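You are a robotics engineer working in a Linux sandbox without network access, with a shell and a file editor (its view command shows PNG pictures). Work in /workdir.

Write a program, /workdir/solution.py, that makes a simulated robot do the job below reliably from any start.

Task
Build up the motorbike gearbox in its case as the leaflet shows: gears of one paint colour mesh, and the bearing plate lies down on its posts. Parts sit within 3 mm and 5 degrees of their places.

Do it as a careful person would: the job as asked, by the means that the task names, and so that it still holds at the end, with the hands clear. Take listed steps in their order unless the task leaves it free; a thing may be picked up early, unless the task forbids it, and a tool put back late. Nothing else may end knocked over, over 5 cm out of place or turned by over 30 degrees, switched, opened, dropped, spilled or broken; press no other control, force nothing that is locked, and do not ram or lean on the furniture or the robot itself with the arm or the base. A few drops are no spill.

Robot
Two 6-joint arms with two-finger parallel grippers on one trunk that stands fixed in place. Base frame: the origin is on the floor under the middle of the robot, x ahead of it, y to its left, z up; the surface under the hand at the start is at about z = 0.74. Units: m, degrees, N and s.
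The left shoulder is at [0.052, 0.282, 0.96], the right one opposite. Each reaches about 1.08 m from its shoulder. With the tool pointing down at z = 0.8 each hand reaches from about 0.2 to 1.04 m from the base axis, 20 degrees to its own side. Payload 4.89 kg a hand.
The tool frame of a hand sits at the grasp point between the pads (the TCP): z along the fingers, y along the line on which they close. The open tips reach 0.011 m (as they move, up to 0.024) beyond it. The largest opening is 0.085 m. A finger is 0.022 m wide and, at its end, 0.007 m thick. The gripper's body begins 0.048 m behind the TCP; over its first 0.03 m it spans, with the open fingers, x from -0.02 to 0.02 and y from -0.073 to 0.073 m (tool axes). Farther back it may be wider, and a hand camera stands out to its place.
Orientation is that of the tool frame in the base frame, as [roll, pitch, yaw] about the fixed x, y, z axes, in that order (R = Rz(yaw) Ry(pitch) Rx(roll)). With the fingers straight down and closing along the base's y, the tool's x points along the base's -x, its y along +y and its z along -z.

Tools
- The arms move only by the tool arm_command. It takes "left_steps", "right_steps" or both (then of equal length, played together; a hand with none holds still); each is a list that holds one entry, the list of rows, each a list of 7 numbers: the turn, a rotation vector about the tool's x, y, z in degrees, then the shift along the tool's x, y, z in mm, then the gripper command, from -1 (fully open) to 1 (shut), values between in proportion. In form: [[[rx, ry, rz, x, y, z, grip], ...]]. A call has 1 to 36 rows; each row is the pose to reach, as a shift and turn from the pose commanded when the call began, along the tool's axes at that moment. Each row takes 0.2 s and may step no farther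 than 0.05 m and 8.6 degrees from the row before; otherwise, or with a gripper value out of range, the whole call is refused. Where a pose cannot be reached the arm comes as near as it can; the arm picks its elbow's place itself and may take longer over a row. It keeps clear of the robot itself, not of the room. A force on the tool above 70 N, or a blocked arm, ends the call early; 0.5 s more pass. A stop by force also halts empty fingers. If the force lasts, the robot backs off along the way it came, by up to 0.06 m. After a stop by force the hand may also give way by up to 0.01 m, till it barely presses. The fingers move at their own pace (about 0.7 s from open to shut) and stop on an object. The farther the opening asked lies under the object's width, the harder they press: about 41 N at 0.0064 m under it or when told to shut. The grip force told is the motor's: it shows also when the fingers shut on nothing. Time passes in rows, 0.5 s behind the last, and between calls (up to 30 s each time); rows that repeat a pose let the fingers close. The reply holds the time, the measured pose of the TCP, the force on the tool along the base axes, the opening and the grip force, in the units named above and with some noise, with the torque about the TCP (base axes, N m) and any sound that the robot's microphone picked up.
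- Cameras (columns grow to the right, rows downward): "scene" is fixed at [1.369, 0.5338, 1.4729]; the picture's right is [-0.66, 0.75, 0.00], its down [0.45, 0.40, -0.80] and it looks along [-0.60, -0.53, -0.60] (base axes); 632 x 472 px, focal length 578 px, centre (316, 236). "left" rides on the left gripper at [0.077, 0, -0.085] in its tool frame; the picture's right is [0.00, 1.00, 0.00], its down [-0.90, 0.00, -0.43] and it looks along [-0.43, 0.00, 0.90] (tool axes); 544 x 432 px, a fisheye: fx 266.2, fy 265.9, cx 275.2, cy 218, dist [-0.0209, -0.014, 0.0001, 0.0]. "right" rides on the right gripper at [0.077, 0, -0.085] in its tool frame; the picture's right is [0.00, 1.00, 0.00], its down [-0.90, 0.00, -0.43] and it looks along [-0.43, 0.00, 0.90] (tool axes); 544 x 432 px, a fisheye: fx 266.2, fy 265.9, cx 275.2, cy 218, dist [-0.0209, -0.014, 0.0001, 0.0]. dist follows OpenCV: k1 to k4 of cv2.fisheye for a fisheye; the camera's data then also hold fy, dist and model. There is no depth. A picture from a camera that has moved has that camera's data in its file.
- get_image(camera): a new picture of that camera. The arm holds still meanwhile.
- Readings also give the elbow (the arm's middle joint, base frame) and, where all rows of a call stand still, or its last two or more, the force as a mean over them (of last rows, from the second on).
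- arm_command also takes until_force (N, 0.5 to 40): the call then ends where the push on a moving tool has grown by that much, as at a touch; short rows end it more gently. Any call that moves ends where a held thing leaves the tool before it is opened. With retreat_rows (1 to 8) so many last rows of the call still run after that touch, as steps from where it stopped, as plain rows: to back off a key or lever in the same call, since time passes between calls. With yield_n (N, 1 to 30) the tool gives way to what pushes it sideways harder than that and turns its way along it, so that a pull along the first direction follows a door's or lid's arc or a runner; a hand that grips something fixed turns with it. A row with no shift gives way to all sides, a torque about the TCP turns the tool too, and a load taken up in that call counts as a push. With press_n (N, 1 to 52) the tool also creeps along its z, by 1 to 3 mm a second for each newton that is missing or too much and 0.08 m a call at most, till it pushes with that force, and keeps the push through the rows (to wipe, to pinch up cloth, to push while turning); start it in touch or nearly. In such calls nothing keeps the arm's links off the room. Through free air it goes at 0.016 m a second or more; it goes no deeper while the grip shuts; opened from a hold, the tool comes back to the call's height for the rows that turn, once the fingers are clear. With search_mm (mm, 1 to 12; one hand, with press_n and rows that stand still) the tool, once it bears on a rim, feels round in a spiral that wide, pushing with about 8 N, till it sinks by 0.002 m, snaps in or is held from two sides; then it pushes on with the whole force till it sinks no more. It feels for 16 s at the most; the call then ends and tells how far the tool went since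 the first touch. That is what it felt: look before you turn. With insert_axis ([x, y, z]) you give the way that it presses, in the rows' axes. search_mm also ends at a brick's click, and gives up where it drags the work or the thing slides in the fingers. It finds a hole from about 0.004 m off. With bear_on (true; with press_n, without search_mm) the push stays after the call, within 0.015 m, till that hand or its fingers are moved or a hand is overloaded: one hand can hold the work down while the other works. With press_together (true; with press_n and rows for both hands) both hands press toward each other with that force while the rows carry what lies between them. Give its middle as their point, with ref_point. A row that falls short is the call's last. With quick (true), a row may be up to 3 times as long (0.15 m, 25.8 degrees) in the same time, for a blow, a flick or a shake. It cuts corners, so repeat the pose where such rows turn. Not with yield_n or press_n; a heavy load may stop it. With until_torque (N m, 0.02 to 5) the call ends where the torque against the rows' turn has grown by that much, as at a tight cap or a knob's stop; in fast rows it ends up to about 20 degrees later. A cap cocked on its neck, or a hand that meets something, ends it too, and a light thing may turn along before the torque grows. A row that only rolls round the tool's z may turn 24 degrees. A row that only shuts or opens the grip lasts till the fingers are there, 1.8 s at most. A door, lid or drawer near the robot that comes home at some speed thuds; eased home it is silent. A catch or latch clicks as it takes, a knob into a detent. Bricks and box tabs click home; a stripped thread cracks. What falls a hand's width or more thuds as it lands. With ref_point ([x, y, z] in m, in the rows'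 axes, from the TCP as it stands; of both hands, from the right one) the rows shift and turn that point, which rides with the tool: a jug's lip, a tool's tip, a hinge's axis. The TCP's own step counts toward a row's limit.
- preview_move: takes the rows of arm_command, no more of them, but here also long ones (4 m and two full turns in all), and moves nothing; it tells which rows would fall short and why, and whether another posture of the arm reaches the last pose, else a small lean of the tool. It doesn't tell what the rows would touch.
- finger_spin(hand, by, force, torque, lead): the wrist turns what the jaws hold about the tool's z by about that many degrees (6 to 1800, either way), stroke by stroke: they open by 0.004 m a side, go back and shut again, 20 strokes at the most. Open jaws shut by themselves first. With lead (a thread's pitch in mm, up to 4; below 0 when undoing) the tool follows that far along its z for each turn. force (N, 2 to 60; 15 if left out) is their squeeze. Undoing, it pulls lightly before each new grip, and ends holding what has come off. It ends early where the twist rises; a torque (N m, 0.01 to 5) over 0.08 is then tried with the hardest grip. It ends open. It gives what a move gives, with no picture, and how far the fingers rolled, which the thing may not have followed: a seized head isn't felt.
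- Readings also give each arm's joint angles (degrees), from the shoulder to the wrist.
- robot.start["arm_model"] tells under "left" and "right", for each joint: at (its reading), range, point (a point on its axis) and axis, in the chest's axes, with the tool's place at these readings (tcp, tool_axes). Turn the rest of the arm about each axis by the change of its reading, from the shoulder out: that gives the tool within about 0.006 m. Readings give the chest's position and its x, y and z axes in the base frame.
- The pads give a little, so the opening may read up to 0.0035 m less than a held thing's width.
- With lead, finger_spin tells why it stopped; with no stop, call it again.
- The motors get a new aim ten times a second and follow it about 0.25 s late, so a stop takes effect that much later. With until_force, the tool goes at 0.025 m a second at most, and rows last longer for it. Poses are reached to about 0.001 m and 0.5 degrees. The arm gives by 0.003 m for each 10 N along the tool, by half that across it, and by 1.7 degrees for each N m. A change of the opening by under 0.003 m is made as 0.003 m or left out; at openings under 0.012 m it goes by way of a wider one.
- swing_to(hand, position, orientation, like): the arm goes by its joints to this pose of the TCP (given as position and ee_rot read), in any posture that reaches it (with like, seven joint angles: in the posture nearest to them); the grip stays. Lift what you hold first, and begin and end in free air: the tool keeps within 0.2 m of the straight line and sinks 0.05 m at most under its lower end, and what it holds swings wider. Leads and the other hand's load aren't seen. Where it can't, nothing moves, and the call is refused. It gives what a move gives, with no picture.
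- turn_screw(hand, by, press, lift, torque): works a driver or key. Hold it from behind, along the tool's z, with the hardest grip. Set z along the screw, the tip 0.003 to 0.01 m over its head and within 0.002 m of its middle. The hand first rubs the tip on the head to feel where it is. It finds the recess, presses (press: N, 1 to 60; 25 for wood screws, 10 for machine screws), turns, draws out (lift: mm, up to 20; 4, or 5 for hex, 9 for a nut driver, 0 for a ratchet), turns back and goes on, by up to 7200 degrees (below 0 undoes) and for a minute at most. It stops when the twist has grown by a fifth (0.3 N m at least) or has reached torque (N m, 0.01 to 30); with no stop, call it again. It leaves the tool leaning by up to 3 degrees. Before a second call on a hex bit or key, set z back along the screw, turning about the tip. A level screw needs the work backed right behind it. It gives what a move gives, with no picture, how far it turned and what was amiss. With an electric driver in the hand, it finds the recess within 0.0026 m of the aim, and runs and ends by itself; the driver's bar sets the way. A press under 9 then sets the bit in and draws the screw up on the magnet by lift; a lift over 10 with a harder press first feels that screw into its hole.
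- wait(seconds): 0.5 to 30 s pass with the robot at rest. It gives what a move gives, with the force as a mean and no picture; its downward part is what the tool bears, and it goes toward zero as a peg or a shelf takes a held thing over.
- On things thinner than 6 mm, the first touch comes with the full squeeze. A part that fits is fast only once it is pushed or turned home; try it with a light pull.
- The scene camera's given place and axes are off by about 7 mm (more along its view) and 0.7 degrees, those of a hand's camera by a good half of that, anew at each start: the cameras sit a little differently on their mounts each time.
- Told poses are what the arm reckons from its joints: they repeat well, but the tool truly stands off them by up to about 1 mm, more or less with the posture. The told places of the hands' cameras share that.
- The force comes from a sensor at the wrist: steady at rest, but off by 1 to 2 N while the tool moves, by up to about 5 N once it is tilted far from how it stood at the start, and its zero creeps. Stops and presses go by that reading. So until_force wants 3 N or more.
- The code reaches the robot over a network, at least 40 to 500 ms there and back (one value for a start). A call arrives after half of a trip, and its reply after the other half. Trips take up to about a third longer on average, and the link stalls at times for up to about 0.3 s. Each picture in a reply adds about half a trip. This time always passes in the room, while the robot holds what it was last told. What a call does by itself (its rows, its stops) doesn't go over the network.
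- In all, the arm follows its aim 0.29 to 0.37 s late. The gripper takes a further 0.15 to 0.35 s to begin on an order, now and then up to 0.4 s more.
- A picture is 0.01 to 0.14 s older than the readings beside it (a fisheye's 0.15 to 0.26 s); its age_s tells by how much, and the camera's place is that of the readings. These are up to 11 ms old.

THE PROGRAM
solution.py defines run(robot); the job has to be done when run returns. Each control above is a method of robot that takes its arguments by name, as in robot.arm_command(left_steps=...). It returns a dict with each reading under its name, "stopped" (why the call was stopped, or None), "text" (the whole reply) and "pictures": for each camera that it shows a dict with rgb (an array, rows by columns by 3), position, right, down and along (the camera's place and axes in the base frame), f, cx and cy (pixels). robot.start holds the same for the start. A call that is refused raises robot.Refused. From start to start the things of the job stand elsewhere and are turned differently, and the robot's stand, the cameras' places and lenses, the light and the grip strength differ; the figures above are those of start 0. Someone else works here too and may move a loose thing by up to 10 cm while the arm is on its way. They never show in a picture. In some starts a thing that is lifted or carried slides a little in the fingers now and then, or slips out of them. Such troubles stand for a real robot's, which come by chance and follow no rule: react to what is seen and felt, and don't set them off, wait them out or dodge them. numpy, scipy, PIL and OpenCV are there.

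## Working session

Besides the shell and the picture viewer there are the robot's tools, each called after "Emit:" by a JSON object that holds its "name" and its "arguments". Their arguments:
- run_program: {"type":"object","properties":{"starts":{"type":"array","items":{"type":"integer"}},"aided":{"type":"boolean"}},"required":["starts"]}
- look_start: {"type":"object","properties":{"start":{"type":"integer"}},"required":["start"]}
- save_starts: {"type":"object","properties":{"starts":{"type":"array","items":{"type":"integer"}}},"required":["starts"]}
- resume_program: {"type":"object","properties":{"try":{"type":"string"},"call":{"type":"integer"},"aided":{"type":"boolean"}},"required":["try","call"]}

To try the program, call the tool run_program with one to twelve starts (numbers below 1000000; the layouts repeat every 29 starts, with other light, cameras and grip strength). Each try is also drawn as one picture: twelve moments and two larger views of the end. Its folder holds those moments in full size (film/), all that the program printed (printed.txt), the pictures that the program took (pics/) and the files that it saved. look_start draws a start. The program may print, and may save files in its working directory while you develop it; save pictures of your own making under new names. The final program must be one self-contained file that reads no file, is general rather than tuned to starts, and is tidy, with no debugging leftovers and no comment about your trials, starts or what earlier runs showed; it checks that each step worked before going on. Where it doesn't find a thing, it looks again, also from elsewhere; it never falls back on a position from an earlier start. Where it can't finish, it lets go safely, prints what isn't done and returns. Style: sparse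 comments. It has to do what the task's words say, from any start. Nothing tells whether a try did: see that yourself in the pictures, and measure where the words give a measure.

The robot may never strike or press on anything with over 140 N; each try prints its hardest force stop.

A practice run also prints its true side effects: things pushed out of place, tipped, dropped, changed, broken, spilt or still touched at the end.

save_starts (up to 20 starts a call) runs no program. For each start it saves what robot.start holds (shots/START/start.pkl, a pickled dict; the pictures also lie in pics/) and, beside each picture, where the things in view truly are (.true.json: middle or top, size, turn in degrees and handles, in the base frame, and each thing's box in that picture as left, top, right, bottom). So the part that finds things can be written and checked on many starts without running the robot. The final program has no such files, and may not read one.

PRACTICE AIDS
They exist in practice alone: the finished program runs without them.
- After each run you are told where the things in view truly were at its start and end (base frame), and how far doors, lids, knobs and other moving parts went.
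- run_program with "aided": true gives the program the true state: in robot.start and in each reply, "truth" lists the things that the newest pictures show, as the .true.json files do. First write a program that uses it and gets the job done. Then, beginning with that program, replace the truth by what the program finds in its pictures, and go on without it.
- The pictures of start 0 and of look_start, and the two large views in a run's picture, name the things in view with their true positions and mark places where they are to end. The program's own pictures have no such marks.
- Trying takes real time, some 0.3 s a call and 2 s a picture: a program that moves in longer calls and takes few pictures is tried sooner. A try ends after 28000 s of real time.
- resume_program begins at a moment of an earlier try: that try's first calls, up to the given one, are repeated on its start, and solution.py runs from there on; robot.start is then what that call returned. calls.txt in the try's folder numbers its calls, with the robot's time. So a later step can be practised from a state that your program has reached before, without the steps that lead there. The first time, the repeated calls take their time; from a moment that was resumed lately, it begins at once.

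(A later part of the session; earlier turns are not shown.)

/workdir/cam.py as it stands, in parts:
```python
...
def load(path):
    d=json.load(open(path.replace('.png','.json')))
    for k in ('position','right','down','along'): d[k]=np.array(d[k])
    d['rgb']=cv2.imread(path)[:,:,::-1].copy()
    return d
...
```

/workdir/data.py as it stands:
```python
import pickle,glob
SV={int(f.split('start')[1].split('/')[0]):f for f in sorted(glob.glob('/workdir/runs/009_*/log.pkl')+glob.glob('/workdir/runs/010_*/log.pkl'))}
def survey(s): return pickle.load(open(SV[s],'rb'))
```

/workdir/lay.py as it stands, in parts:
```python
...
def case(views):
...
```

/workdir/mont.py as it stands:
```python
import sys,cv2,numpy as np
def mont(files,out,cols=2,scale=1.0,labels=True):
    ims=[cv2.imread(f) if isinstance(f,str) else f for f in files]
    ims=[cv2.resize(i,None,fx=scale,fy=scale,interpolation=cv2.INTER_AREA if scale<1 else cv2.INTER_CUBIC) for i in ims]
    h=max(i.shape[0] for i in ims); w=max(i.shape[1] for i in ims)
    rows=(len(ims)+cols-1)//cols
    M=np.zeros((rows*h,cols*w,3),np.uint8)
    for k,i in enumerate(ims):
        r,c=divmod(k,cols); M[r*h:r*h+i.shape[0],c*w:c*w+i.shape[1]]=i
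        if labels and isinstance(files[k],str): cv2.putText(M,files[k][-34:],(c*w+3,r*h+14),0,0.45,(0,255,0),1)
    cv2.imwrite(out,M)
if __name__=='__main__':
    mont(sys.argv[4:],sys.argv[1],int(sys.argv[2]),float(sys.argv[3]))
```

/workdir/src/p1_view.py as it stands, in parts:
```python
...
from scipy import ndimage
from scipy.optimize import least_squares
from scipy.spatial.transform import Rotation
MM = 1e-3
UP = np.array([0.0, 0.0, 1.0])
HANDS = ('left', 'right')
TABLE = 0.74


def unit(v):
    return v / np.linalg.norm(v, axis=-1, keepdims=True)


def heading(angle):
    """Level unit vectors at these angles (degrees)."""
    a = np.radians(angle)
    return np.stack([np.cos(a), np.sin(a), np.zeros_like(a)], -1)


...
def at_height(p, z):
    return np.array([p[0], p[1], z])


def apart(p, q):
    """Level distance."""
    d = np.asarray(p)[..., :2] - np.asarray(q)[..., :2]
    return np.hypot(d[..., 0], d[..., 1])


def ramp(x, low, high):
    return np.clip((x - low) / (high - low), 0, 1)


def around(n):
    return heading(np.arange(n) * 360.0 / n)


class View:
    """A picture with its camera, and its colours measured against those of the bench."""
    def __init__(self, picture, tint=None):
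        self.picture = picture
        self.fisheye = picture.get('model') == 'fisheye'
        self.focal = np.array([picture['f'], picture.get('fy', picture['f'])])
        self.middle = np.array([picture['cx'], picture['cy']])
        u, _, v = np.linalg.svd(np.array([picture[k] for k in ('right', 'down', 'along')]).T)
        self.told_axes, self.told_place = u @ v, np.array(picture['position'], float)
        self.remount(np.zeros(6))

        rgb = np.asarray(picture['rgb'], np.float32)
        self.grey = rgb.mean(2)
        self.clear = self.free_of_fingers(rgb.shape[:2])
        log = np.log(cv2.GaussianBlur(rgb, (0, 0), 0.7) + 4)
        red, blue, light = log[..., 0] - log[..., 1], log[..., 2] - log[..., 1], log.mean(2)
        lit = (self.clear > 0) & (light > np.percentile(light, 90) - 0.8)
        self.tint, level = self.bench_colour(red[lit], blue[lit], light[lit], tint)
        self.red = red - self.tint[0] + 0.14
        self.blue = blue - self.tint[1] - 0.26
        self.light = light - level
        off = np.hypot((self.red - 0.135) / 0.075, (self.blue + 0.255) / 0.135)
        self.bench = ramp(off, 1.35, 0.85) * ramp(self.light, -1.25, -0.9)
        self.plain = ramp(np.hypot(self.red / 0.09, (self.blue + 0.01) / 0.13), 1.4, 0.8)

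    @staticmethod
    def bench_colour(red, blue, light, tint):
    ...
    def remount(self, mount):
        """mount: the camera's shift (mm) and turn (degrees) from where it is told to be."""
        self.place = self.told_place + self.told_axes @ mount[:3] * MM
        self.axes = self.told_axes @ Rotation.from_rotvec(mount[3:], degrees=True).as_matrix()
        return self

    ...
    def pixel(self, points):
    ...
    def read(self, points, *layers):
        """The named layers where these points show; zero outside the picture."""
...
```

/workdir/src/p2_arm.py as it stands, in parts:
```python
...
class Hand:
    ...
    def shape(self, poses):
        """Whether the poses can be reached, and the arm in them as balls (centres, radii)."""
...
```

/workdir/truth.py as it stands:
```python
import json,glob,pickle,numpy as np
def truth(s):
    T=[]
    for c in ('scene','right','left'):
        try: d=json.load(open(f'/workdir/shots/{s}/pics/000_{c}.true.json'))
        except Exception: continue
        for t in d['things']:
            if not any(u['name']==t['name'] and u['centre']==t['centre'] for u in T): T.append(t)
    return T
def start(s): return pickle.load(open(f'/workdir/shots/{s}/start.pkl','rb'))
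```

View /workdir/v/a.png

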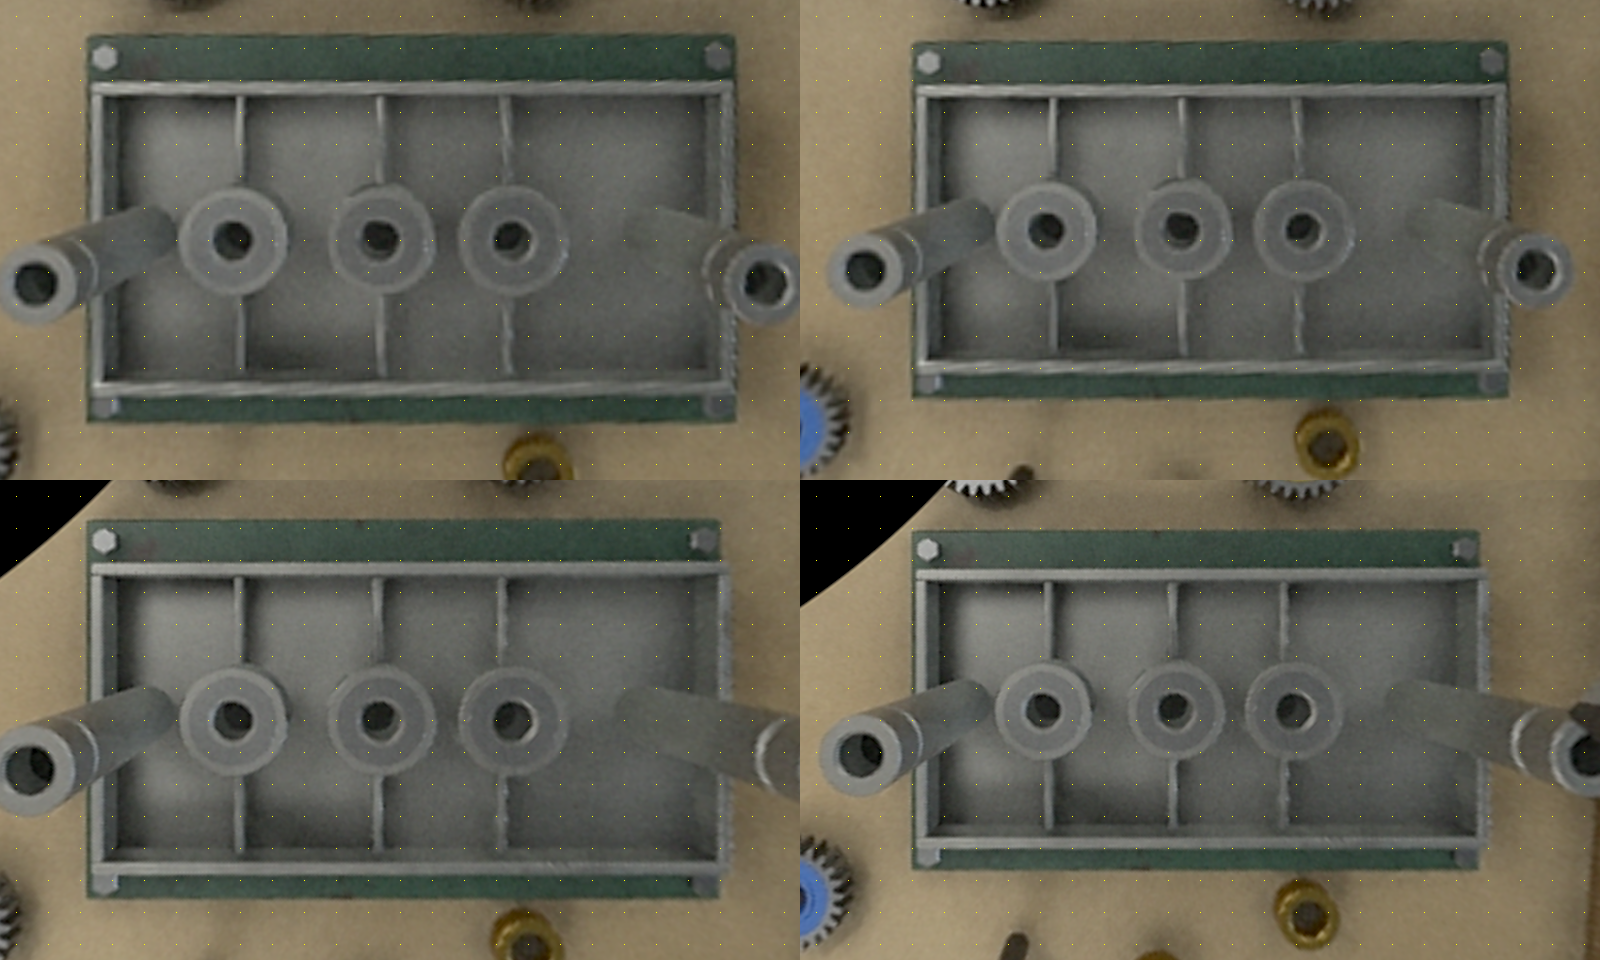

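```bash
cd /workdir && cat > src/p3_chart.py <<'EOF'


class Chart:
    """A grid on the bench, onto which several pictures are laid at chosen heights."""

    def __init__(self, views, low, high, step):
        self.views, self.step = views, step
        x, y = np.meshgrid(*(np.arange(low[k], high[k], step) for k in (0, 1)), indexing='ij')
        self.points = np.float32(np.stack([x, y, np.full_like(x, TABLE)], -1))

    def stack(self, height, *layers):
        """For 'clear' and each layer, its values by picture and cell."""
        seen = np.array([view.read(self.points + height * UP, 'clear', *layers) for view in self.views])
        seen[:, 1:] *= seen[:, :1]
        return seen.swapaxes(0, 1)

    def mean(self, height, *layers):
        clear, *values = self.stack(height, *layers)
        return [v.sum(0) / (clear.sum(0) + 0.05) for v in values]

    def sweep(self, terms, angles=(0,)):
        """Best score of a turning pattern, and its turn. terms: (map, points of the pattern, weight)."""
        reach = int(max(apart(points, (0, 0)).max() for _, points, _ in terms) / self.step) + 2
        best, turn = np.full(self.points.shape[:2], -9.0), np.zeros(self.points.shape[:2])
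        for angle in angles:
            score = 0
            for values, points, weight in terms:
                cells = np.int32(np.round(turned(points, angle)[:, :2] / self.step)) + reach
                kernel = np.zeros((2 * reach + 1,) * 2, np.float32)
                np.add.at(kernel, tuple(cells.T), weight / len(points))
                score = score + cv2.filter2D(np.float32(values), -1, kernel, borderType=cv2.BORDER_CONSTANT)
            turn[score > best] = angle
            best = np.maximum(best, score)
        return best, turn

    def peaks(self, score, turn, least, spacing):
        """(score, place, turn) of the local bests, the best first."""
        size = int(spacing / self.step) * 2 + 1
        cells = map(tuple, np.argwhere((score > least) & (score == ndimage.maximum_filter(score, size))))
        return sorted(((score[c], np.float64(self.points[c]), turn[c]) for c in cells), key=lambda p: -p[0])


def patch(xs, ys, zs=0.0):
    return np.stack(np.meshgrid(xs, ys, zs), -1).reshape(-1, 3)


def turned(points, angle):
    return points @ np.array([heading(angle), heading(angle + 90), UP])


def climb(score, start, steps):
    """The nearest best of a score, sought in steps of about this size."""
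    simplex = np.vstack([np.zeros(len(steps)), np.eye(len(steps))])
    found = minimize(lambda x: -score(start + x * steps), simplex[0], method='Nelder-Mead',
                     options={'initial_simplex': simplex, 'xatol': 0.03, 'fatol': 1e-3})
    return start + found.x * steps, -found.fun


def leaflet_fit(views, stand, inset, W=.21, H=.263, D=.15, F=.18):
    """How well the edges of a leaflet's stand (x, y, facing) show as paper against the bench."""
    t, edges = np.linspace(0.05, 0.95, 12)[:, None], []
    slope = np.array([-D, 0, H])
    for side in np.array([(0, 1, 0), (0, -1, 0)]):
        edges += [(W * side + t * slope, side), (W * side - t * (F, 0, 0), side),
                  (W * side * t + slope, unit(slope)), (W * side * t, heading(0)), (W * side * t - (F,0,0), heading(180))]
    inner, outer = (turned(np.vstack([p + way * inset * out for p, out in edges]), stand[2]) + at_height(stand, TABLE)
                    for way in (-1, 1))
    shown = np.array([np.prod(v.read(inner, 'paper', 'clear') + v.read(outer, 'bench', 'clear'), 0) for v in views])
    return np.sqrt(shown.sum(0) + 0.1).mean() - np.sqrt(0.1)


def find_leaflets(views):
    chart = Chart(views, (0.1, -1.15), (1.4, 1.15), 0.01)
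    across, terms = np.arange(-0.2, 0.201, 0.01), []
    for height in (0.0, 0.08, 0.16, 0.24):
        clear, bench, paper = chart.stack(height, 'bench', 'paper')
        free, x = bench.max(0), -height * 0.57
        depth = np.arange(-0.17, 0, 0.02) if height == 0 else [x - 0.005]
        weight = 0.3 if height == 0 else 0.1
        terms += [(paper.sum(0) / (clear.sum(0) + 0.2) - free, patch(depth, across), 0.25),
                  (free, patch([x + 0.02], across), weight), (free, patch(depth, [-0.23, 0.23]), weight)]
    stands = []
    for rough, place, facing in chart.peaks(*chart.sweep(terms, np.arange(-180, 180, 4)), 0.9, 0.2)[:6]:
        stand = np.array([*place[:2], facing])
        for inset in (0.012, 0.004):
            stand, fit = climb(lambda s: leaflet_fit(views, s, inset), stand, np.array([1, 1, 200]) * inset)
        stands.append((stand, rough, fit))
    return stands
EOF
python3 - <<'EOF'
import re
s=open('/workdir/src/p1_view.py').read()
s=s.replace("import least_squares","import least_squares, minimize")
s=s.replace("(self.blue + 0.01) / 0.13), 1.4, 0.8)\n","(self.blue + 0.01) / 0.13), 1.4, 0.8)\n        self.paper = self.plain * ramp(self.light, -0.9, -0.4)\n")
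open('/workdir/src/p1_view.py','w').write(s)
EOF
cat > dev.py <<'EOF'
import glob,time,sys
for f in sorted(glob.glob('/workdir/src/p*.py')): exec(compile(open(f).read(),f,'exec'))
from data import *
from truth import *
from mont import mont
np.set_printoptions(precision=3,suppress=True,linewidth=200)
def views(s): return [View(p) for n,p in survey(s) if n!='scene']
def bgr(v): return np.ascontiguousarray(v.picture['rgb'][:,:,::-1])
EOF
cat > t2.py <<'EOF'
from dev import *
for s in sorted(SV):
    V=views(s);t=time.time();B=find_leaflets(V);print(s,round(time.time()-t,1),np.array([v.tint for v in V]).std(0))
    for st,r,f in B:
        x=np.r_[st,.21,.263,.15,.18]
        if f>.5:
            for ins in (.006,.003): x,g=climb(lambda x:leaflet_fit(V,x[:3],ins,*x[3:]),x,np.array([1,1,200,1,1,1,1])*ins)
        print('   ',st,round(r,2),round(f,2),x if f>.5 else '')
EOF
python3 t2.py
```

```text
0 1.8 [0.026 0.005]
    [ 0.52  -0.003 -4.704] 2.07 0.81 [ 0.521  0.001 -4.559  0.214  0.257  0.144  0.196]
    [ 0.461 -0.641 -3.659] 1.31 0.52 [ 0.461 -0.641 -3.538  0.21   0.243  0.133  0.194]
    [   0.764    0.657 -182.444] 1.16 0.48 
3 2.1 [0.02  0.009]
    [ 0.528 -0.086 -7.03 ] 1.96 0.87 [ 0.528 -0.089 -7.306  0.211  0.261  0.15   0.186]
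    [ 0.49  -0.623 -6.361] 1.38 0.31 
    [  0.85    0.628 173.296] 1.19 0.54 [  0.85    0.628 172.85    0.21    0.249   0.147   0.195]
    [ 1.029  0.611 -6.975] 1.19 0.51 [ 1.028  0.608 -6.858  0.213  0.269  0.156  0.179]
    [ 0.377  0.456 -6.422] 0.96 0.25 
4 2.0 [0.009 0.01 ]
    [   0.976    0.041 -172.007] 1.51 0.65 [   0.979    0.038 -170.226    0.212    0.251    0.141    0.188]
    [ 0.837 -0.706  6.604] 1.26 0.52 [ 0.838 -0.705  6.231  0.208  0.254  0.156  0.2  ]
    [  0.659  -0.725 186.355] 1.25 0.5 [  0.657  -0.724 186.778   0.208   0.27    0.153   0.181]
    [   0.894    0.624 -173.707] 1.2 0.46 
5 1.8 [0.006 0.005]
    [0.568 0.041 1.013] 2.02 0.97 [0.569 0.04  0.967 0.212 0.265 0.152 0.195]
    [ 0.581 -0.536 -0.152] 1.61 0.54 [ 0.583 -0.539 -0.375  0.211  0.257  0.149  0.199]
    [  1.015   0.733 -18.884] 0.99 0.19 
8 1.9 [0.004 0.012]
    [   0.862    0.013 -178.829] 1.63 0.58 [   0.857    0.017 -178.664    0.215    0.267    0.143    0.188]
    [   0.852    0.574 -180.086] 1.34 0.51 [   0.853    0.573 -180.001    0.22     0.264    0.145    0.184]
    [ 0.621 -0.748 -0.506] 1.15 0.53 [ 0.622 -0.746 -0.971  0.207  0.263  0.154  0.2  ]
9 2.0 [0.019 0.011]
    [   0.916    0.06  -182.324] 1.6 0.7 [   0.915    0.059 -181.849    0.212    0.25     0.15     0.192]
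    [ 0.664 -0.634 -3.472] 1.42 0.62 [ 0.663 -0.636 -3.81   0.212  0.262  0.151  0.196]
    [  0.484  -0.623 176.342] 1.31 0.48 
    [  0.948   0.668 176.599] 1.19 0.42 
11 1.9 [0.009 0.006]
    [ 0.622 -0.06   4.397] 2.0 0.99 [ 0.622 -0.063  4.166  0.209  0.265  0.152  0.195]
    [ 0.649 -0.662  2.655] 1.56 0.58 [ 0.65  -0.66   2.543  0.209  0.263  0.15   0.195]
    [  1.035   0.613 -23.273] 1.1 0.21 
18 2.0 [0.011 0.005]
    [0.594 0.014 5.886] 1.96 0.98 [0.593 0.014 6.077 0.21  0.261 0.144 0.195]
    [ 0.612 -0.662  1.268] 1.47 0.59 [ 0.612 -0.663  1.376  0.213  0.264  0.15   0.196]
    [  1.016   0.621 -22.317] 1.15 0.25 
    [   0.785    0.665 -177.965] 1.15 0.62 [   0.785    0.66  -178.108    0.206    0.26     0.151    0.197]
21 1.9 [0.01  0.005]
    [ 0.586 -0.123 -3.858] 1.92 0.85 [ 0.587 -0.124 -4.105  0.214  0.259  0.15   0.195]
    [ 0.593 -0.664  6.508] 1.34 0.21 
    [   0.835    0.58  -182.451] 1.25 0.5 
    [  1.076   0.513 -29.631] 1.13 0.18 
28 1.8 [0.004 0.008]
    [ 0.522 -0.047 -0.082] 2.03 0.85 [ 0.521 -0.048 -0.397  0.212  0.257  0.147  0.195]
    [ 0.487 -0.624 -3.324] 1.45 0.52 [ 0.487 -0.625 -3.252  0.209  0.274  0.131  0.178]
    [  0.985   0.642 -14.955] 1.11 0.31 
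```

```bash
cd /workdir && sed -i 's/F=.18/F=.195/; s/np.arange(-0.17, 0, 0.02)/np.arange(-0.18, 0, 0.02)/' src/p3_chart.py && cat >> dev.py <<'EOF'
def orthomap(V,low=(.2,-.95),high=(1.25,.95),step=.002,h=0):
    ch=Chart(V,low,high,step);I=[]
    for v in V:
        v.r,v.g,v.b=np.moveaxis(v.picture['rgb'],-1,0)
    c,b,g,r,be=ch.stack(h,'b','g','r','bench')
    w=c*(be+.02)**3; I=np.stack([(x*w).sum(0)/((w*c).sum(0)+1e-12) for x in(b,g,r)],-1).clip(0,255).astype(np.uint8)
    return I,lambda p:np.int32(np.round((np.asarray(p)[...,:2]-low)/step)[...,::-1])
EOF
cat > t2.py <<'EOF'
from dev import *
o=[]
for s in (3,5,21,28,4,0):
    V=views(s);B=find_leaflets(V);I,px=orthomap(V,step=.0025)
    for st,r,f in B:
        Q=turned(np.array([(0,-.21,0),(0,.21,0),(-.195,.21,0),(-.195,-.21,0)]),st[2])+at_height(st,0)
        cv2.polylines(I,[px(Q)],True,(0,255,0));cv2.putText(I,'%.2f %.2f'%(r,f),tuple(px(st).tolist()),0,.45,(0,0,255))
    o.append(I)
mont(o,'v/a.png',2)
EOF
python3 t2.py
```

```text
(no output)
```

View /workdir/v/a.png

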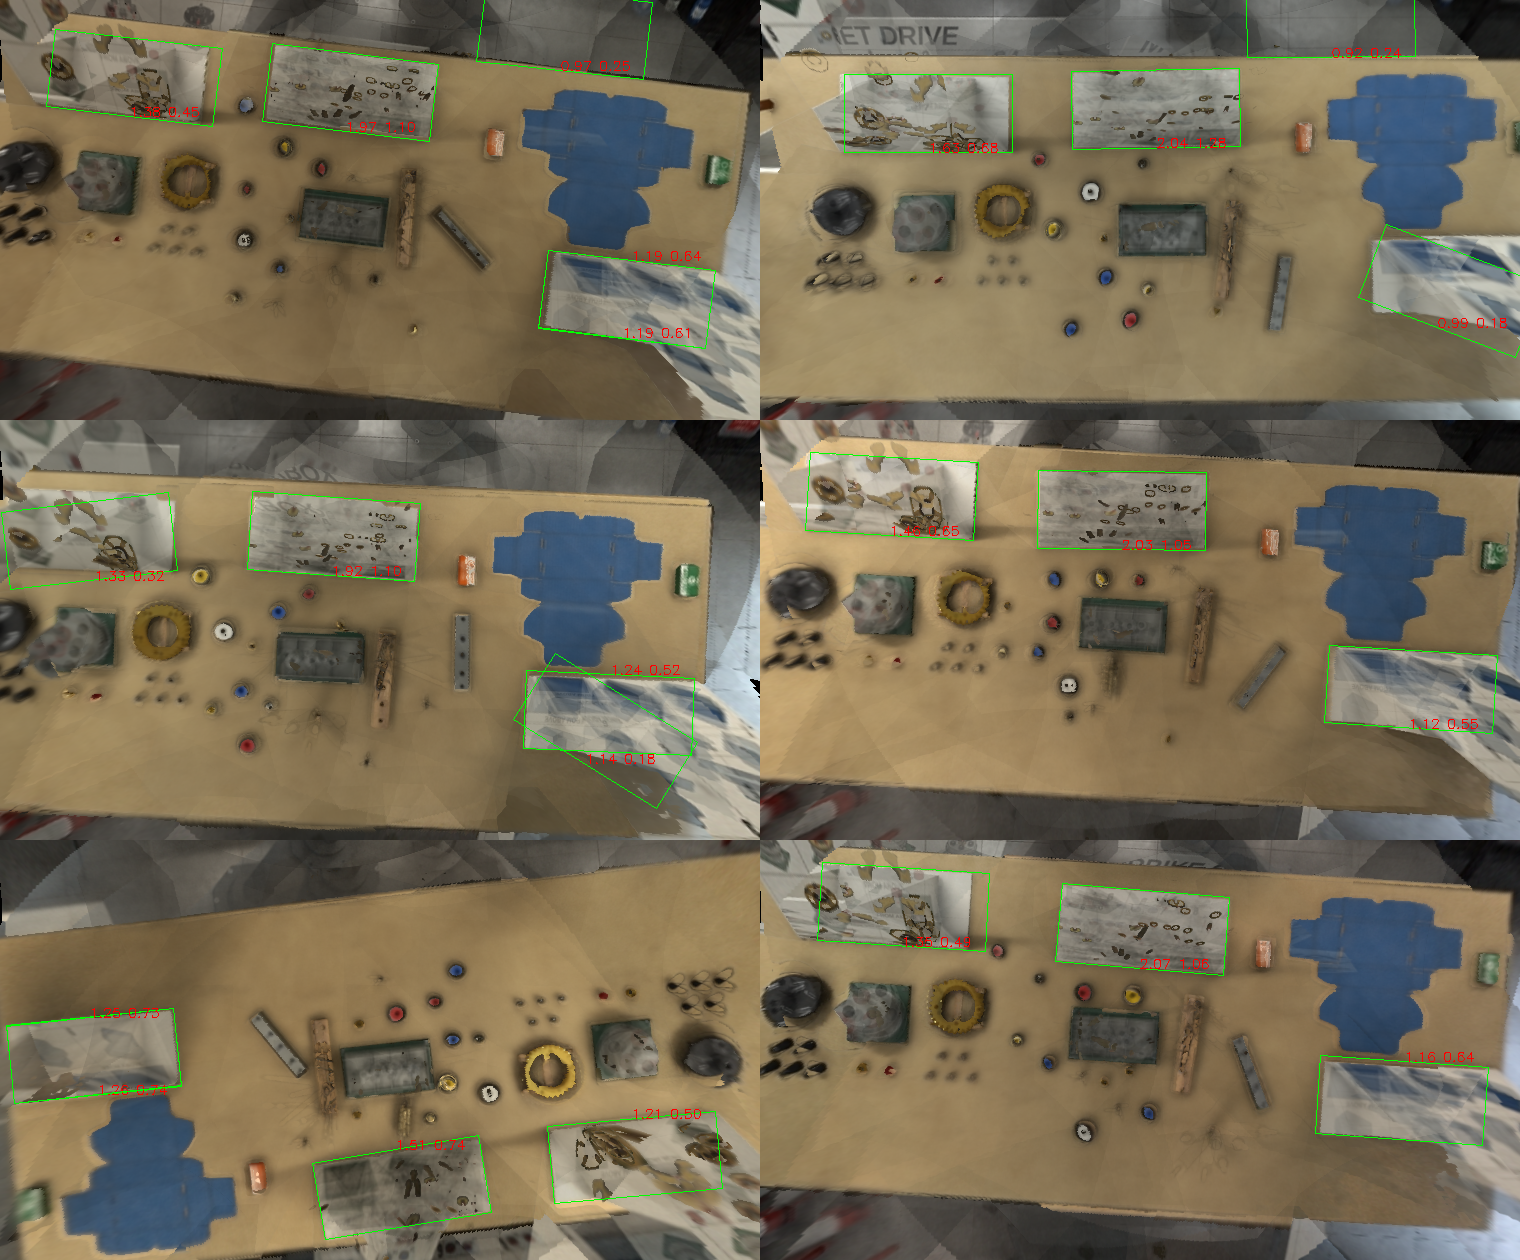

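```bash
cd /workdir && python3 - <<'EOF'
s=open('src/p3_chart.py').read()
s=s[:s.index('def leaflet_fit')]
s+='''def leaflet_fit(views, stand, inset):
    """How well the edges of a leaflet's stand (x, y, facing) show as paper against the bench."""
    t, edges = np.linspace(0.05, 0.95, 12)[:, None], []
    for side in heading([90, -90]):
        end = LEAFLET_HALF * side
        edges += [(end + t * LEAFLET_TOP, side), (end + t * LEAFLET_HEEL, side), (end * t, heading(0)),
                  (end * t + LEAFLET_TOP, unit(LEAFLET_TOP)), (end * t + LEAFLET_HEEL, heading(180))]
    inner, outer = (turned(np.vstack([p + way * inset * out for p, out in edges]), stand[2]) + at_height(stand, TABLE)
                    for way in (-1, 1))
    shown = sum(np.prod(v.read(inner, 'paper', 'clear') + v.read(outer, 'bench', 'clear'), 0) for v in views)
    return np.sqrt(shown + 0.1).mean() - np.sqrt(0.1)


def find_leaflets(views):
    chart = Chart(views, (0.1, -1.15), (1.4, 1.15), 0.01)
    across, depth, terms = np.arange(-0.2, 0.201, 0.01), np.arange(-0.18, 0, 0.01), []
    for height in (0.0, 0.08, 0.16, 0.24):
        clear, bench, paper = chart.stack(height, 'bench', 'paper')
        free, x = bench.max(0), height * LEAFLET_TOP[0] / LEAFLET_TOP[2]
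        solid = paper.sum(0) / (clear.sum(0) + 0.2) - free
        if height:
            terms += [(solid, patch([x], across), 0.25), (free, patch([x + 0.02], across), 0.1)]
        else:
            terms += [(solid, patch(depth, [-0.2, 0.2]), 0.5), (solid, patch([-0.185, -0.01], across), 0.5),
                      (free, patch(depth, [-0.225, 0.225]), 0.5), (free, patch([-0.21, 0.015], across), 0.5)]
    stands = []
    for rough, place, facing in chart.peaks(*chart.sweep(terms, np.arange(-180, 180, 3)), 1.5, 0.12)[:6]:
        stand = np.array([*place[:2], facing])
        for inset in (0.012, 0.003):
            stand, fit = climb(lambda s: leaflet_fit(views, s, inset), stand, np.array([1, 1, 200]) * inset)
        stands.append((stand, rough, fit))
    return stands


def hole_map(view, centre, radius, reach, step=0.5 * MM):
    """How much each place within reach looks like a dark hole in a level face, and the places' offsets."""
    cells, rim = int(reach / step), int((radius + 2 * MM) / step)
    line = np.arange(-cells - rim, cells + rim + 1) * step
    offsets = patch(line, line).reshape(len(line), len(line), 3)
    distance = apart(offsets[cells:-cells, cells:-cells], (0, 0))
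    pattern, mask = np.float32(np.clip((distance - radius) / MM, -1, 1)), np.float32(distance < radius + 2 * MM)
    match = cv2.matchTemplate(view.read(centre + offsets, 'grey'), pattern, cv2.TM_CCOEFF_NORMED, mask=mask)
    offsets = offsets[rim:-rim, rim:-rim]
    return np.clip(np.nan_to_num(match), 0, 1) * view.read(centre + offsets, 'clear'), offsets


def trace_ring(view, centre, radius, face=1, band=1.6 * MM):
    """Follows the round edge of a level face that lies outside (1) or inside (-1) it: centre, radius, scatter."""
    spokes, t = around(48), np.arange(-band, band * 1.01, band / 16)
    basis, weight = np.c_[spokes[:, :2], np.ones(48)], np.ones(48)
    for _ in range(3):
        points = centre + spokes[:, None] * (radius + face * t)[:, None]
        colour, clear = view.colour(points), view.read(points, 'clear').min(1) + 1e-3
        unlike = np.linalg.norm(colour - np.median(colour[:, -5:], (0, 1)), axis=-1)
        fall = -ndimage.gaussian_filter1d(unlike, 3, order=1, mode='nearest')
        fall = np.maximum(fall - 0.5 * fall.max(1, keepdims=True), 0) + 1e-9
        edge = face * (fall * t).sum(1) / fall.sum(1)
        for _ in range(5):
            fit = np.linalg.lstsq(basis * (weight * clear)[:, None], edge * weight * clear, rcond=None)[0]
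            miss = edge - basis @ fit
            weight = 1 / np.hypot(1, miss / (0.15 * MM))
        centre, radius = centre + (fit[0], fit[1], 0), radius + fit[2]
    return centre, radius, np.median(abs(miss)) + (clear.mean() < 0.6)


def find_hole(view, centre, radius, reach):
    match, offsets = hole_map(view, centre, radius, reach)
    best = np.unravel_index(match.argmax(), match.shape)
    if match[best] > 0.7:
        centre, found, scatter = trace_ring(view, centre + offsets[best], radius)
        if scatter < 0.22 * MM and abs(found - radius) < 1.2 * MM:
            return centre
    return None


class Case:
    """The case, by its five holes: post, drum's bearing, input bearing, output bearing, post."""

    def __init__(self, middle, angle):
        self.middle, self.angle = at_height(middle, TABLE), angle
        self.holes = self.place(np.c_[HOLE_ROW, np.zeros(5), HOLE_TOP])

    def place(self, points):
        return self.middle + turned(np.array(points), self.angle)

    def local(self, points):
        return turned(points - self.middle, -self.angle)

    def match(self, view, reach):
        """How well the holes show together in a picture, and how far from where they should."""
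        maps = [hole_map(view, hole, radius, reach) for hole, radius in zip(self.holes, HOLE_RADIUS)]
        match = sum(m ** 2 for m, _ in maps)
        best = np.unravel_index(match.argmax(), match.shape)
        return match[best], maps[0][1][best]


def find_case(views):
    chart = Chart(views, (0.25, -0.7), (1.2, 0.7), 0.004)
    (green, bench), (grey,) = chart.mean(0.004, 'green', 'bench'), chart.mean(0.02, 'plain')
    along, across = np.arange(-0.096, 0.097, 0.004), np.arange(-0.04, 0.041, 0.004)
    terms = [(green, patch(along, [-0.057, -0.053, 0.053, 0.057]), 1.0), (grey, patch(along[1:-1], across), 0.5),
             (bench, np.r_[patch(along, [-0.072, 0.072]), patch([-0.114, 0.114], across)], 0.5)]
    cases = [Case(place, angle + flip) for flip in (0, 180)
             for _, place, angle in chart.peaks(*chart.sweep(terms, np.arange(0, 180, 2)), 0.75, 0.1)[:2]]
    scores = [np.sort([case.match(view, 0.014)[0] for view in views])[-3:].mean() for case in cases]
    print(np.round(scores,2))
    return cases[np.argmax(scores)] if scores and max(scores) > 2.4 else None


def calibrate(views, case, mount):
    """Finds one camera's mount together with the case, from the holes as that camera shows them."""
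    state, count = np.r_[mount, case.middle[:2] / MM, case.angle, 0], 0
    leeway = np.array([4, 4, 4, 0.5, 0.5, 0.5, 1e4, 1e4, 1e4, 0.5])

    def holes(state):
        for view in views:
            view.remount(state[:6])
        return Case(state[6:8] * MM, state[8]).holes + state[9] * MM * UP

    def misses(state):
        where = holes(state)
        off = [(view.pixel(where[k]) - pixel) / 0.3 for view, k, pixel in seen]
        return np.concatenate(off + [state / leeway])

    for reach in (0.014, 0.004):
        where, seen = holes(state), []
        for view in views:
            match, shift = Case(state[6:8] * MM, state[8]).match(view, reach)
            for k in range(5 if match > 1.8 else 0):
                centre = find_hole(view, where[k] + shift, HOLE_RADIUS[k], 0.003)
                if centre is not None and unit(view.place - centre)[2] > 0.7:
                    seen.append((view, k, view.pixel(centre)))
        fit = least_squares(misses, state, loss='soft_l1')
        state, count = fit.x, int((abs(fit.fun[:-10]) < 3).sum()) // 2
    holes(state)
    print(len(seen),count,np.median(abs(fit.fun[:-10])).round(2),state)
    return state[:6], Case(state[6:8] * MM, state[8]), count
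'''
open('src/p3_chart.py','w').write(s)
s=open('src/p1_view.py').read()
s=s.replace("TABLE = 0.74\n",'''TABLE = 0.74

HOLE_ROW = np.array([-84.0, -52.0, -6.0, 35.0, 84.0]) * MM
HOLE_TOP = np.array([96.0, 31.5, 31.5, 31.5, 96.0]) * MM
HOLE_RADIUS = np.array([5.0, 6.0, 6.0, 6.0, 5.0]) * MM
LEAFLET_HALF, LEAFLET_TOP, LEAFLET_HEEL = 0.21, np.array([-0.15, 0.0, 0.263]), np.array([-0.195, 0.0, 0.0])
''')
s=s.replace("        self.grey = rgb.mean(2)\n","        self.grey, (self.r, self.g, self.b) = rgb.mean(2), cv2.split(rgb)\n")
s=s.replace("ramp(self.light, -0.9, -0.4)\n","ramp(self.light, -0.9, -0.4)\n        self.green = ramp(self.red, -0.06, -0.16) * ramp(self.blue, 0.12, 0.02)\n")
s+='''
    def colour(self, points):
        return np.stack(self.read(points, 'r', 'g', 'b'), -1)
'''
open('src/p1_view.py','w').write(s)
EOF
cat >> dev.py <<'EOF'
def handviews(s):
    L=survey(s); return {h:[View(p) for n,p in L if n==h] for h in HANDS}
EOF
cat > t2.py <<'EOF'
from dev import *
out={}
for s in sorted(SV):
    H=handviews(s);V=H['left']+H['right'];t=time.time();print(s,end=' ');c=find_case(V);M={}
    for h in HANDS: M[h],c2,n=calibrate(H[h],c,np.zeros(6))
    B=find_leaflets(V);print('   ',round(time.time()-t,1),' '.join('%s %.2f %.2f'%b for b in B)); out[s]=(M,(c2.middle,c2.angle),B)
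pickle.dump(out,open('sv.pkl','wb'))
EOF
python3 t2.py
```

```text
0 [3.77 0.62 1.69 0.53]
12 12 0.25 [ -0.026  -0.466   1.741  -0.152  -0.261   0.216 686.432 -66.163  85.974   0.076]
14 14 0.34 [ -0.208   1.398  -4.345  -0.     -0.308   0.462 689.542 -74.056  85.989   0.056]
    5.4 [ 0.522  0.003 -4.795] 2.78 0.97 [  0.327   0.019 175.171] 2.35 0.88 [ 0.458 -0.638 -3.852] 2.01 0.54 [  0.264  -0.624 176.076] 1.93 0.49 [  0.759   0.663 176.785] 1.87 0.63 [ 0.954  0.65  -3.095] 1.64 0.58
3 [1.64 0.62 1.86 0.6 ]Traceback (most recent call last):
  File "/workdir/t2.py", line 5, in <module>
    for h in HANDS: M[h],c2,n=calibrate(H[h],c,np.zeros(6))
                              ~~~~~~~~~^^^^^^^^^^^^^^^^^^^^
  File "/workdir/src/p3_chart.py", line 170, in calibrate
    state, count = np.r_[mount, case.middle[:2] / MM, case.angle, 0], 0
                                ^^^^^^^^^^^
AttributeError: 'NoneType' object has no attribute 'middle'
```

```bash
cd /workdir && sed -i 's/match = sum(m \*\* 2 for m, _ in maps)/match = sum(cv2.blur(ndimage.maximum_filter(m, 9), (5, 5)) ** 2 for m, _ in maps)/' src/p3_chart.py && cat > t3.py <<'EOF'
from dev import *
V=views(3);c=find_case(V);o=[];print(c.middle,c.angle)
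for v in V:
    m,sh=c.match(v,.014);row=[]
    for k in range(5):
        mm,off=hole_map(v,c.holes[k]+sh,HOLE_RADIUS[k],.004);b=np.unravel_index(mm.argmax(),mm.shape);p=c.holes[k]+sh+off[b]
        q,r,sc=trace_ring(v,p,HOLE_RADIUS[k]);l=np.arange(-.015,.015,.00025)
        I=v.colour(p+patch(l,l).reshape(120,120,3))[...,::-1].astype(np.uint8).copy()
        cv2.circle(I,tuple(((q-p)[:2]/.00025+60).round().astype(int).tolist()),max(1,int(r/.00025)),(0,255,0));cv2.putText(I,'%.2f %.1f %.2f'%(mm.max(),r*1e3,min(sc*1e3,9)),(0,12),0,.4,(0,255,255));row.append(I)
    o.append(np.vstack(row))
mont(o,'v/a.png',12)
EOF
python3 t3.py
```

```text
[2.06 0.84 2.14 0.78]Traceback (most recent call last):
  File "/workdir/t3.py", line 2, in <module>
    V=views(3);c=find_case(V);o=[];print(c.middle,c.angle)
                                         ^^^^^^^^
AttributeError: 'NoneType' object has no attribute 'middle'
```

View /workdir/v/a.png

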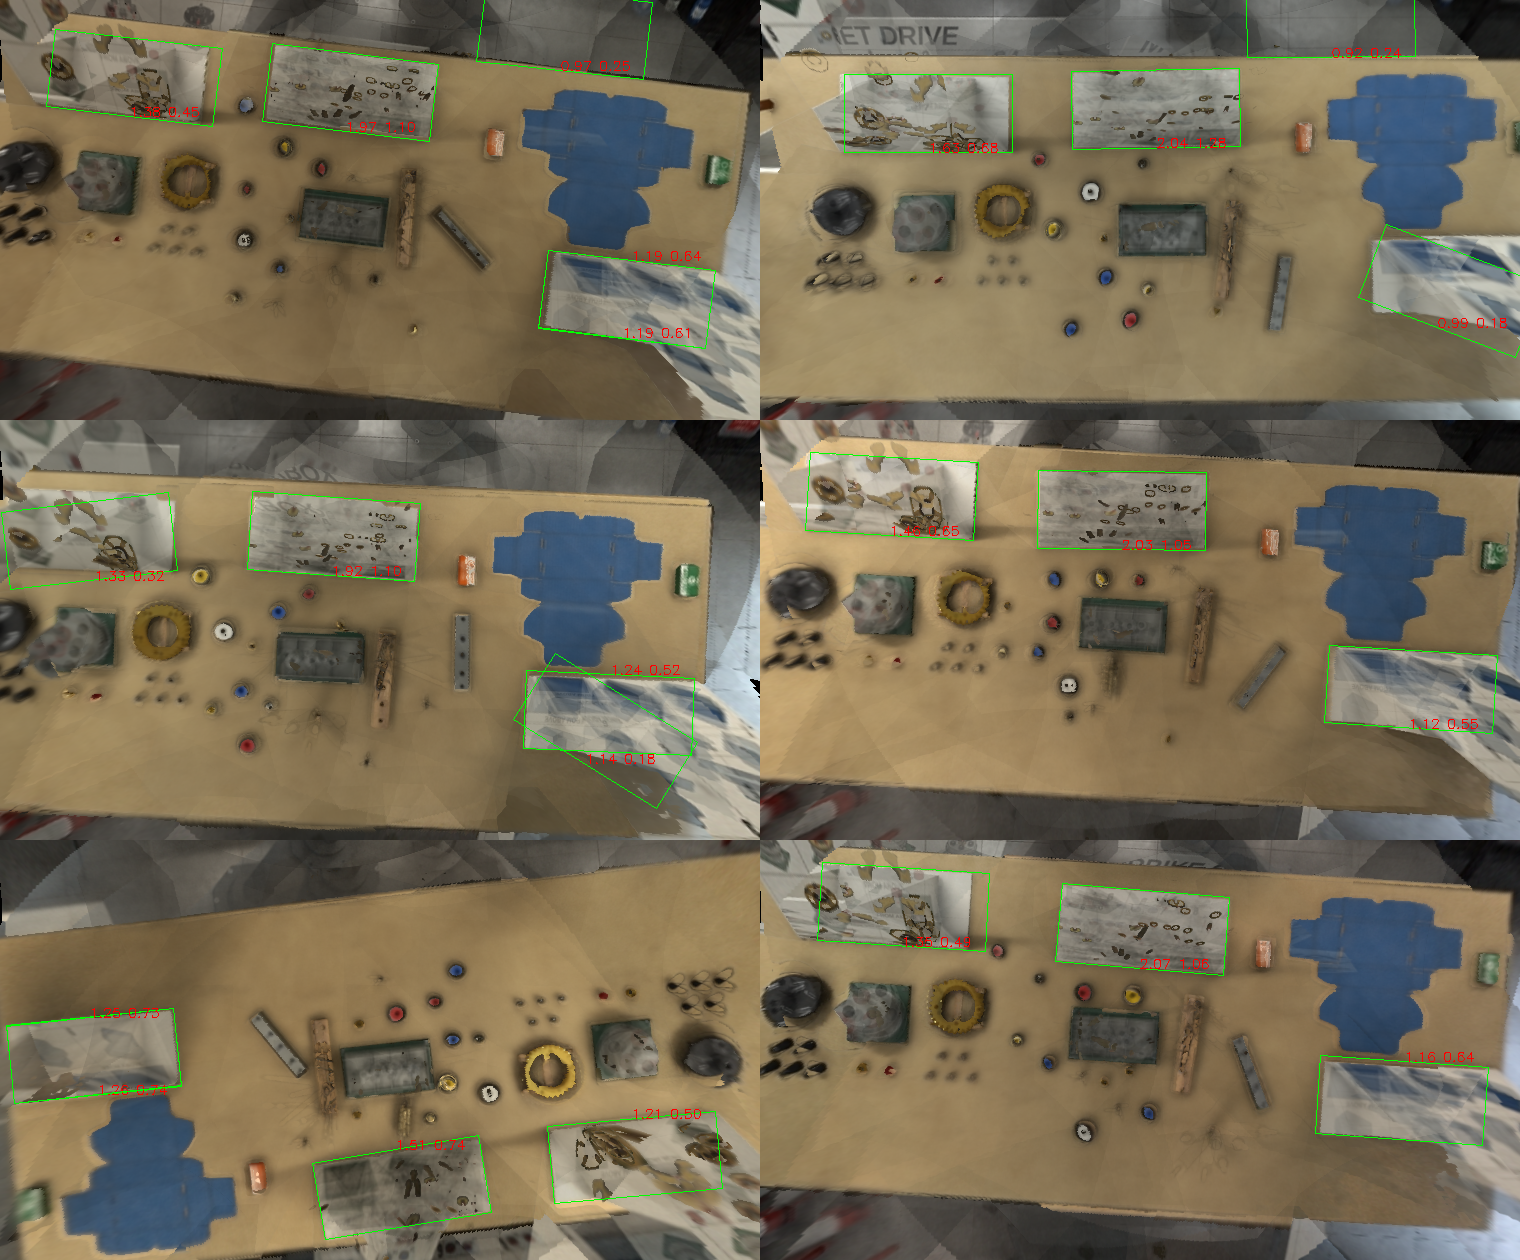

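```bash
cd /workdir && cat > t3.py <<'EOF'
from dev import *
L=pickle.load(open('lay.pkl','rb'));o=[]
for s in sorted(SV):
    V=views(s);p,a,_=L[s][1][0];c=Case(p,a)
    v=min(V,key=lambda v:np.linalg.norm(v.pixel(c.middle)-(272,130)))
    Q=patch(np.arange(-.12,.12,.0004),np.arange(-.03,.03,.0004),.0315).reshape(150,600,3)
    I=v.colour(c.place(Q))[...,::-1].astype(np.uint8).copy();cv2.putText(I,str(s),(0,14),0,.5,(0,255,255));o.append(I)
    m,off=hole_map(v,c.middle+.0315*UP,.006,.07);pk=np.argwhere((m>.75)&(m==ndimage.maximum_filter(m,21)))
    h=[c.local(c.middle+off[tuple(i)])[:2]*1e3 for i in pk];h=np.array(sorted(x[0] for x in h if abs(x[1])<12));pp=[]
    for e in(-1,1):
        m,off=hole_map(v,c.place((e*.084,0,.096)),.005,.02);pp.append(c.local(c.place((e*.084,0,.096))+off[np.unravel_index(m.argmax(),m.shape)])[0]*1e3)
    print(s,(h-np.mean(pp)).round(1),np.diff(pp).round(1))
mont(o,'v/a.png',2)
for s in range(29): print(s,[int(t['size'][0]*1e3) for t in sorted(truth(s),key=lambda t:t['name']) if 'gear' in t['name'] or 'plate' in t['name']],end='; ')
EOF
python3 t3.py
```

```text
0 [-51.1  -6.   34.6] [166.9]
3 [-52.   -6.3  35.5] [167.7]
4 [1.8] [189.7]
5 [-17.   23.5] [188.]
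8 [] [167.5]
9 [-35.3   5.3  51.3] [166.6]
11 [-50.8  -5.7  35.3] [165.5]
18 [-51.8  -6.2  34.8] [167.4]
21 [-50.8  -5.3  34.8] [163.5]
28 [-51.8  -5.8  35.7] [168.3]
0 [192, 28, 59, 45, 42, 34, 54, 39, 49]; 1 [192, 28, 59, 45, 42, 34, 54, 39, 49]; 2 [192, 28, 59, 45, 42, 34, 54, 39, 49]; 3 [192, 28, 59, 45, 42, 34, 54, 39, 49]; 4 [192, 28, 59, 45, 42, 34, 54, 39, 49]; 5 [192, 28, 59, 45, 42, 34, 54, 39, 49]; 6 [192, 28, 59, 45, 42, 34, 54, 39, 49]; 7 [192, 28, 59, 45, 42, 34, 54, 39, 49]; 8 [192, 28, 59, 45, 42, 34, 54, 39, 49]; 9 [192, 28, 59, 45, 42, 34, 54, 39, 49]; 10 [192, 28, 59, 45, 42, 34, 54, 39, 49]; 11 [192, 28, 59, 45, 42, 34, 54, 39, 49]; 12 [192, 28, 59, 45, 42, 34, 54, 39, 49]; 13 [192, 28, 59, 45, 42, 34, 54, 39, 49]; 14 [192, 28, 59, 45, 42, 34, 54, 39, 49]; 15 [192, 28, 59, 45, 42, 34, 54, 39, 49]; 16 [192, 28, 59, 45, 42, 34, 54, 39, 49]; 17 [192, 28, 59, 45, 42, 34, 54, 39, 49]; 18 [192, 28, 59, 45, 42, 34, 54, 39, 49]; 19 [192, 28, 59, 45, 42, 34, 54, 39, 49]; 20 [192, 28, 59, 45, 42, 34, 54, 39, 49]; 21 [192, 28, 59, 45, 42, 34, 54, 39, 49]; 22 [192, 28, 59, 45, 42, 34, 54, 39, 49]; 23 [192, 28, 59, 45, 42, 34, 54, 39, 49]; 24 [192, 28, 59, 45, 42, 34, 54, 39, 49]; 25 [192, 28, 59, 45, 42, 34, 54, 39, 49]; 26 [192, 28, 59, 45, 42, 34, 54, 39, 49]; 27 [192, 28, 59, 45, 42, 34, 54, 39, 49]; 28 [192, 28, 59, 45, 42, 34, 54, 39, 49]; 
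```

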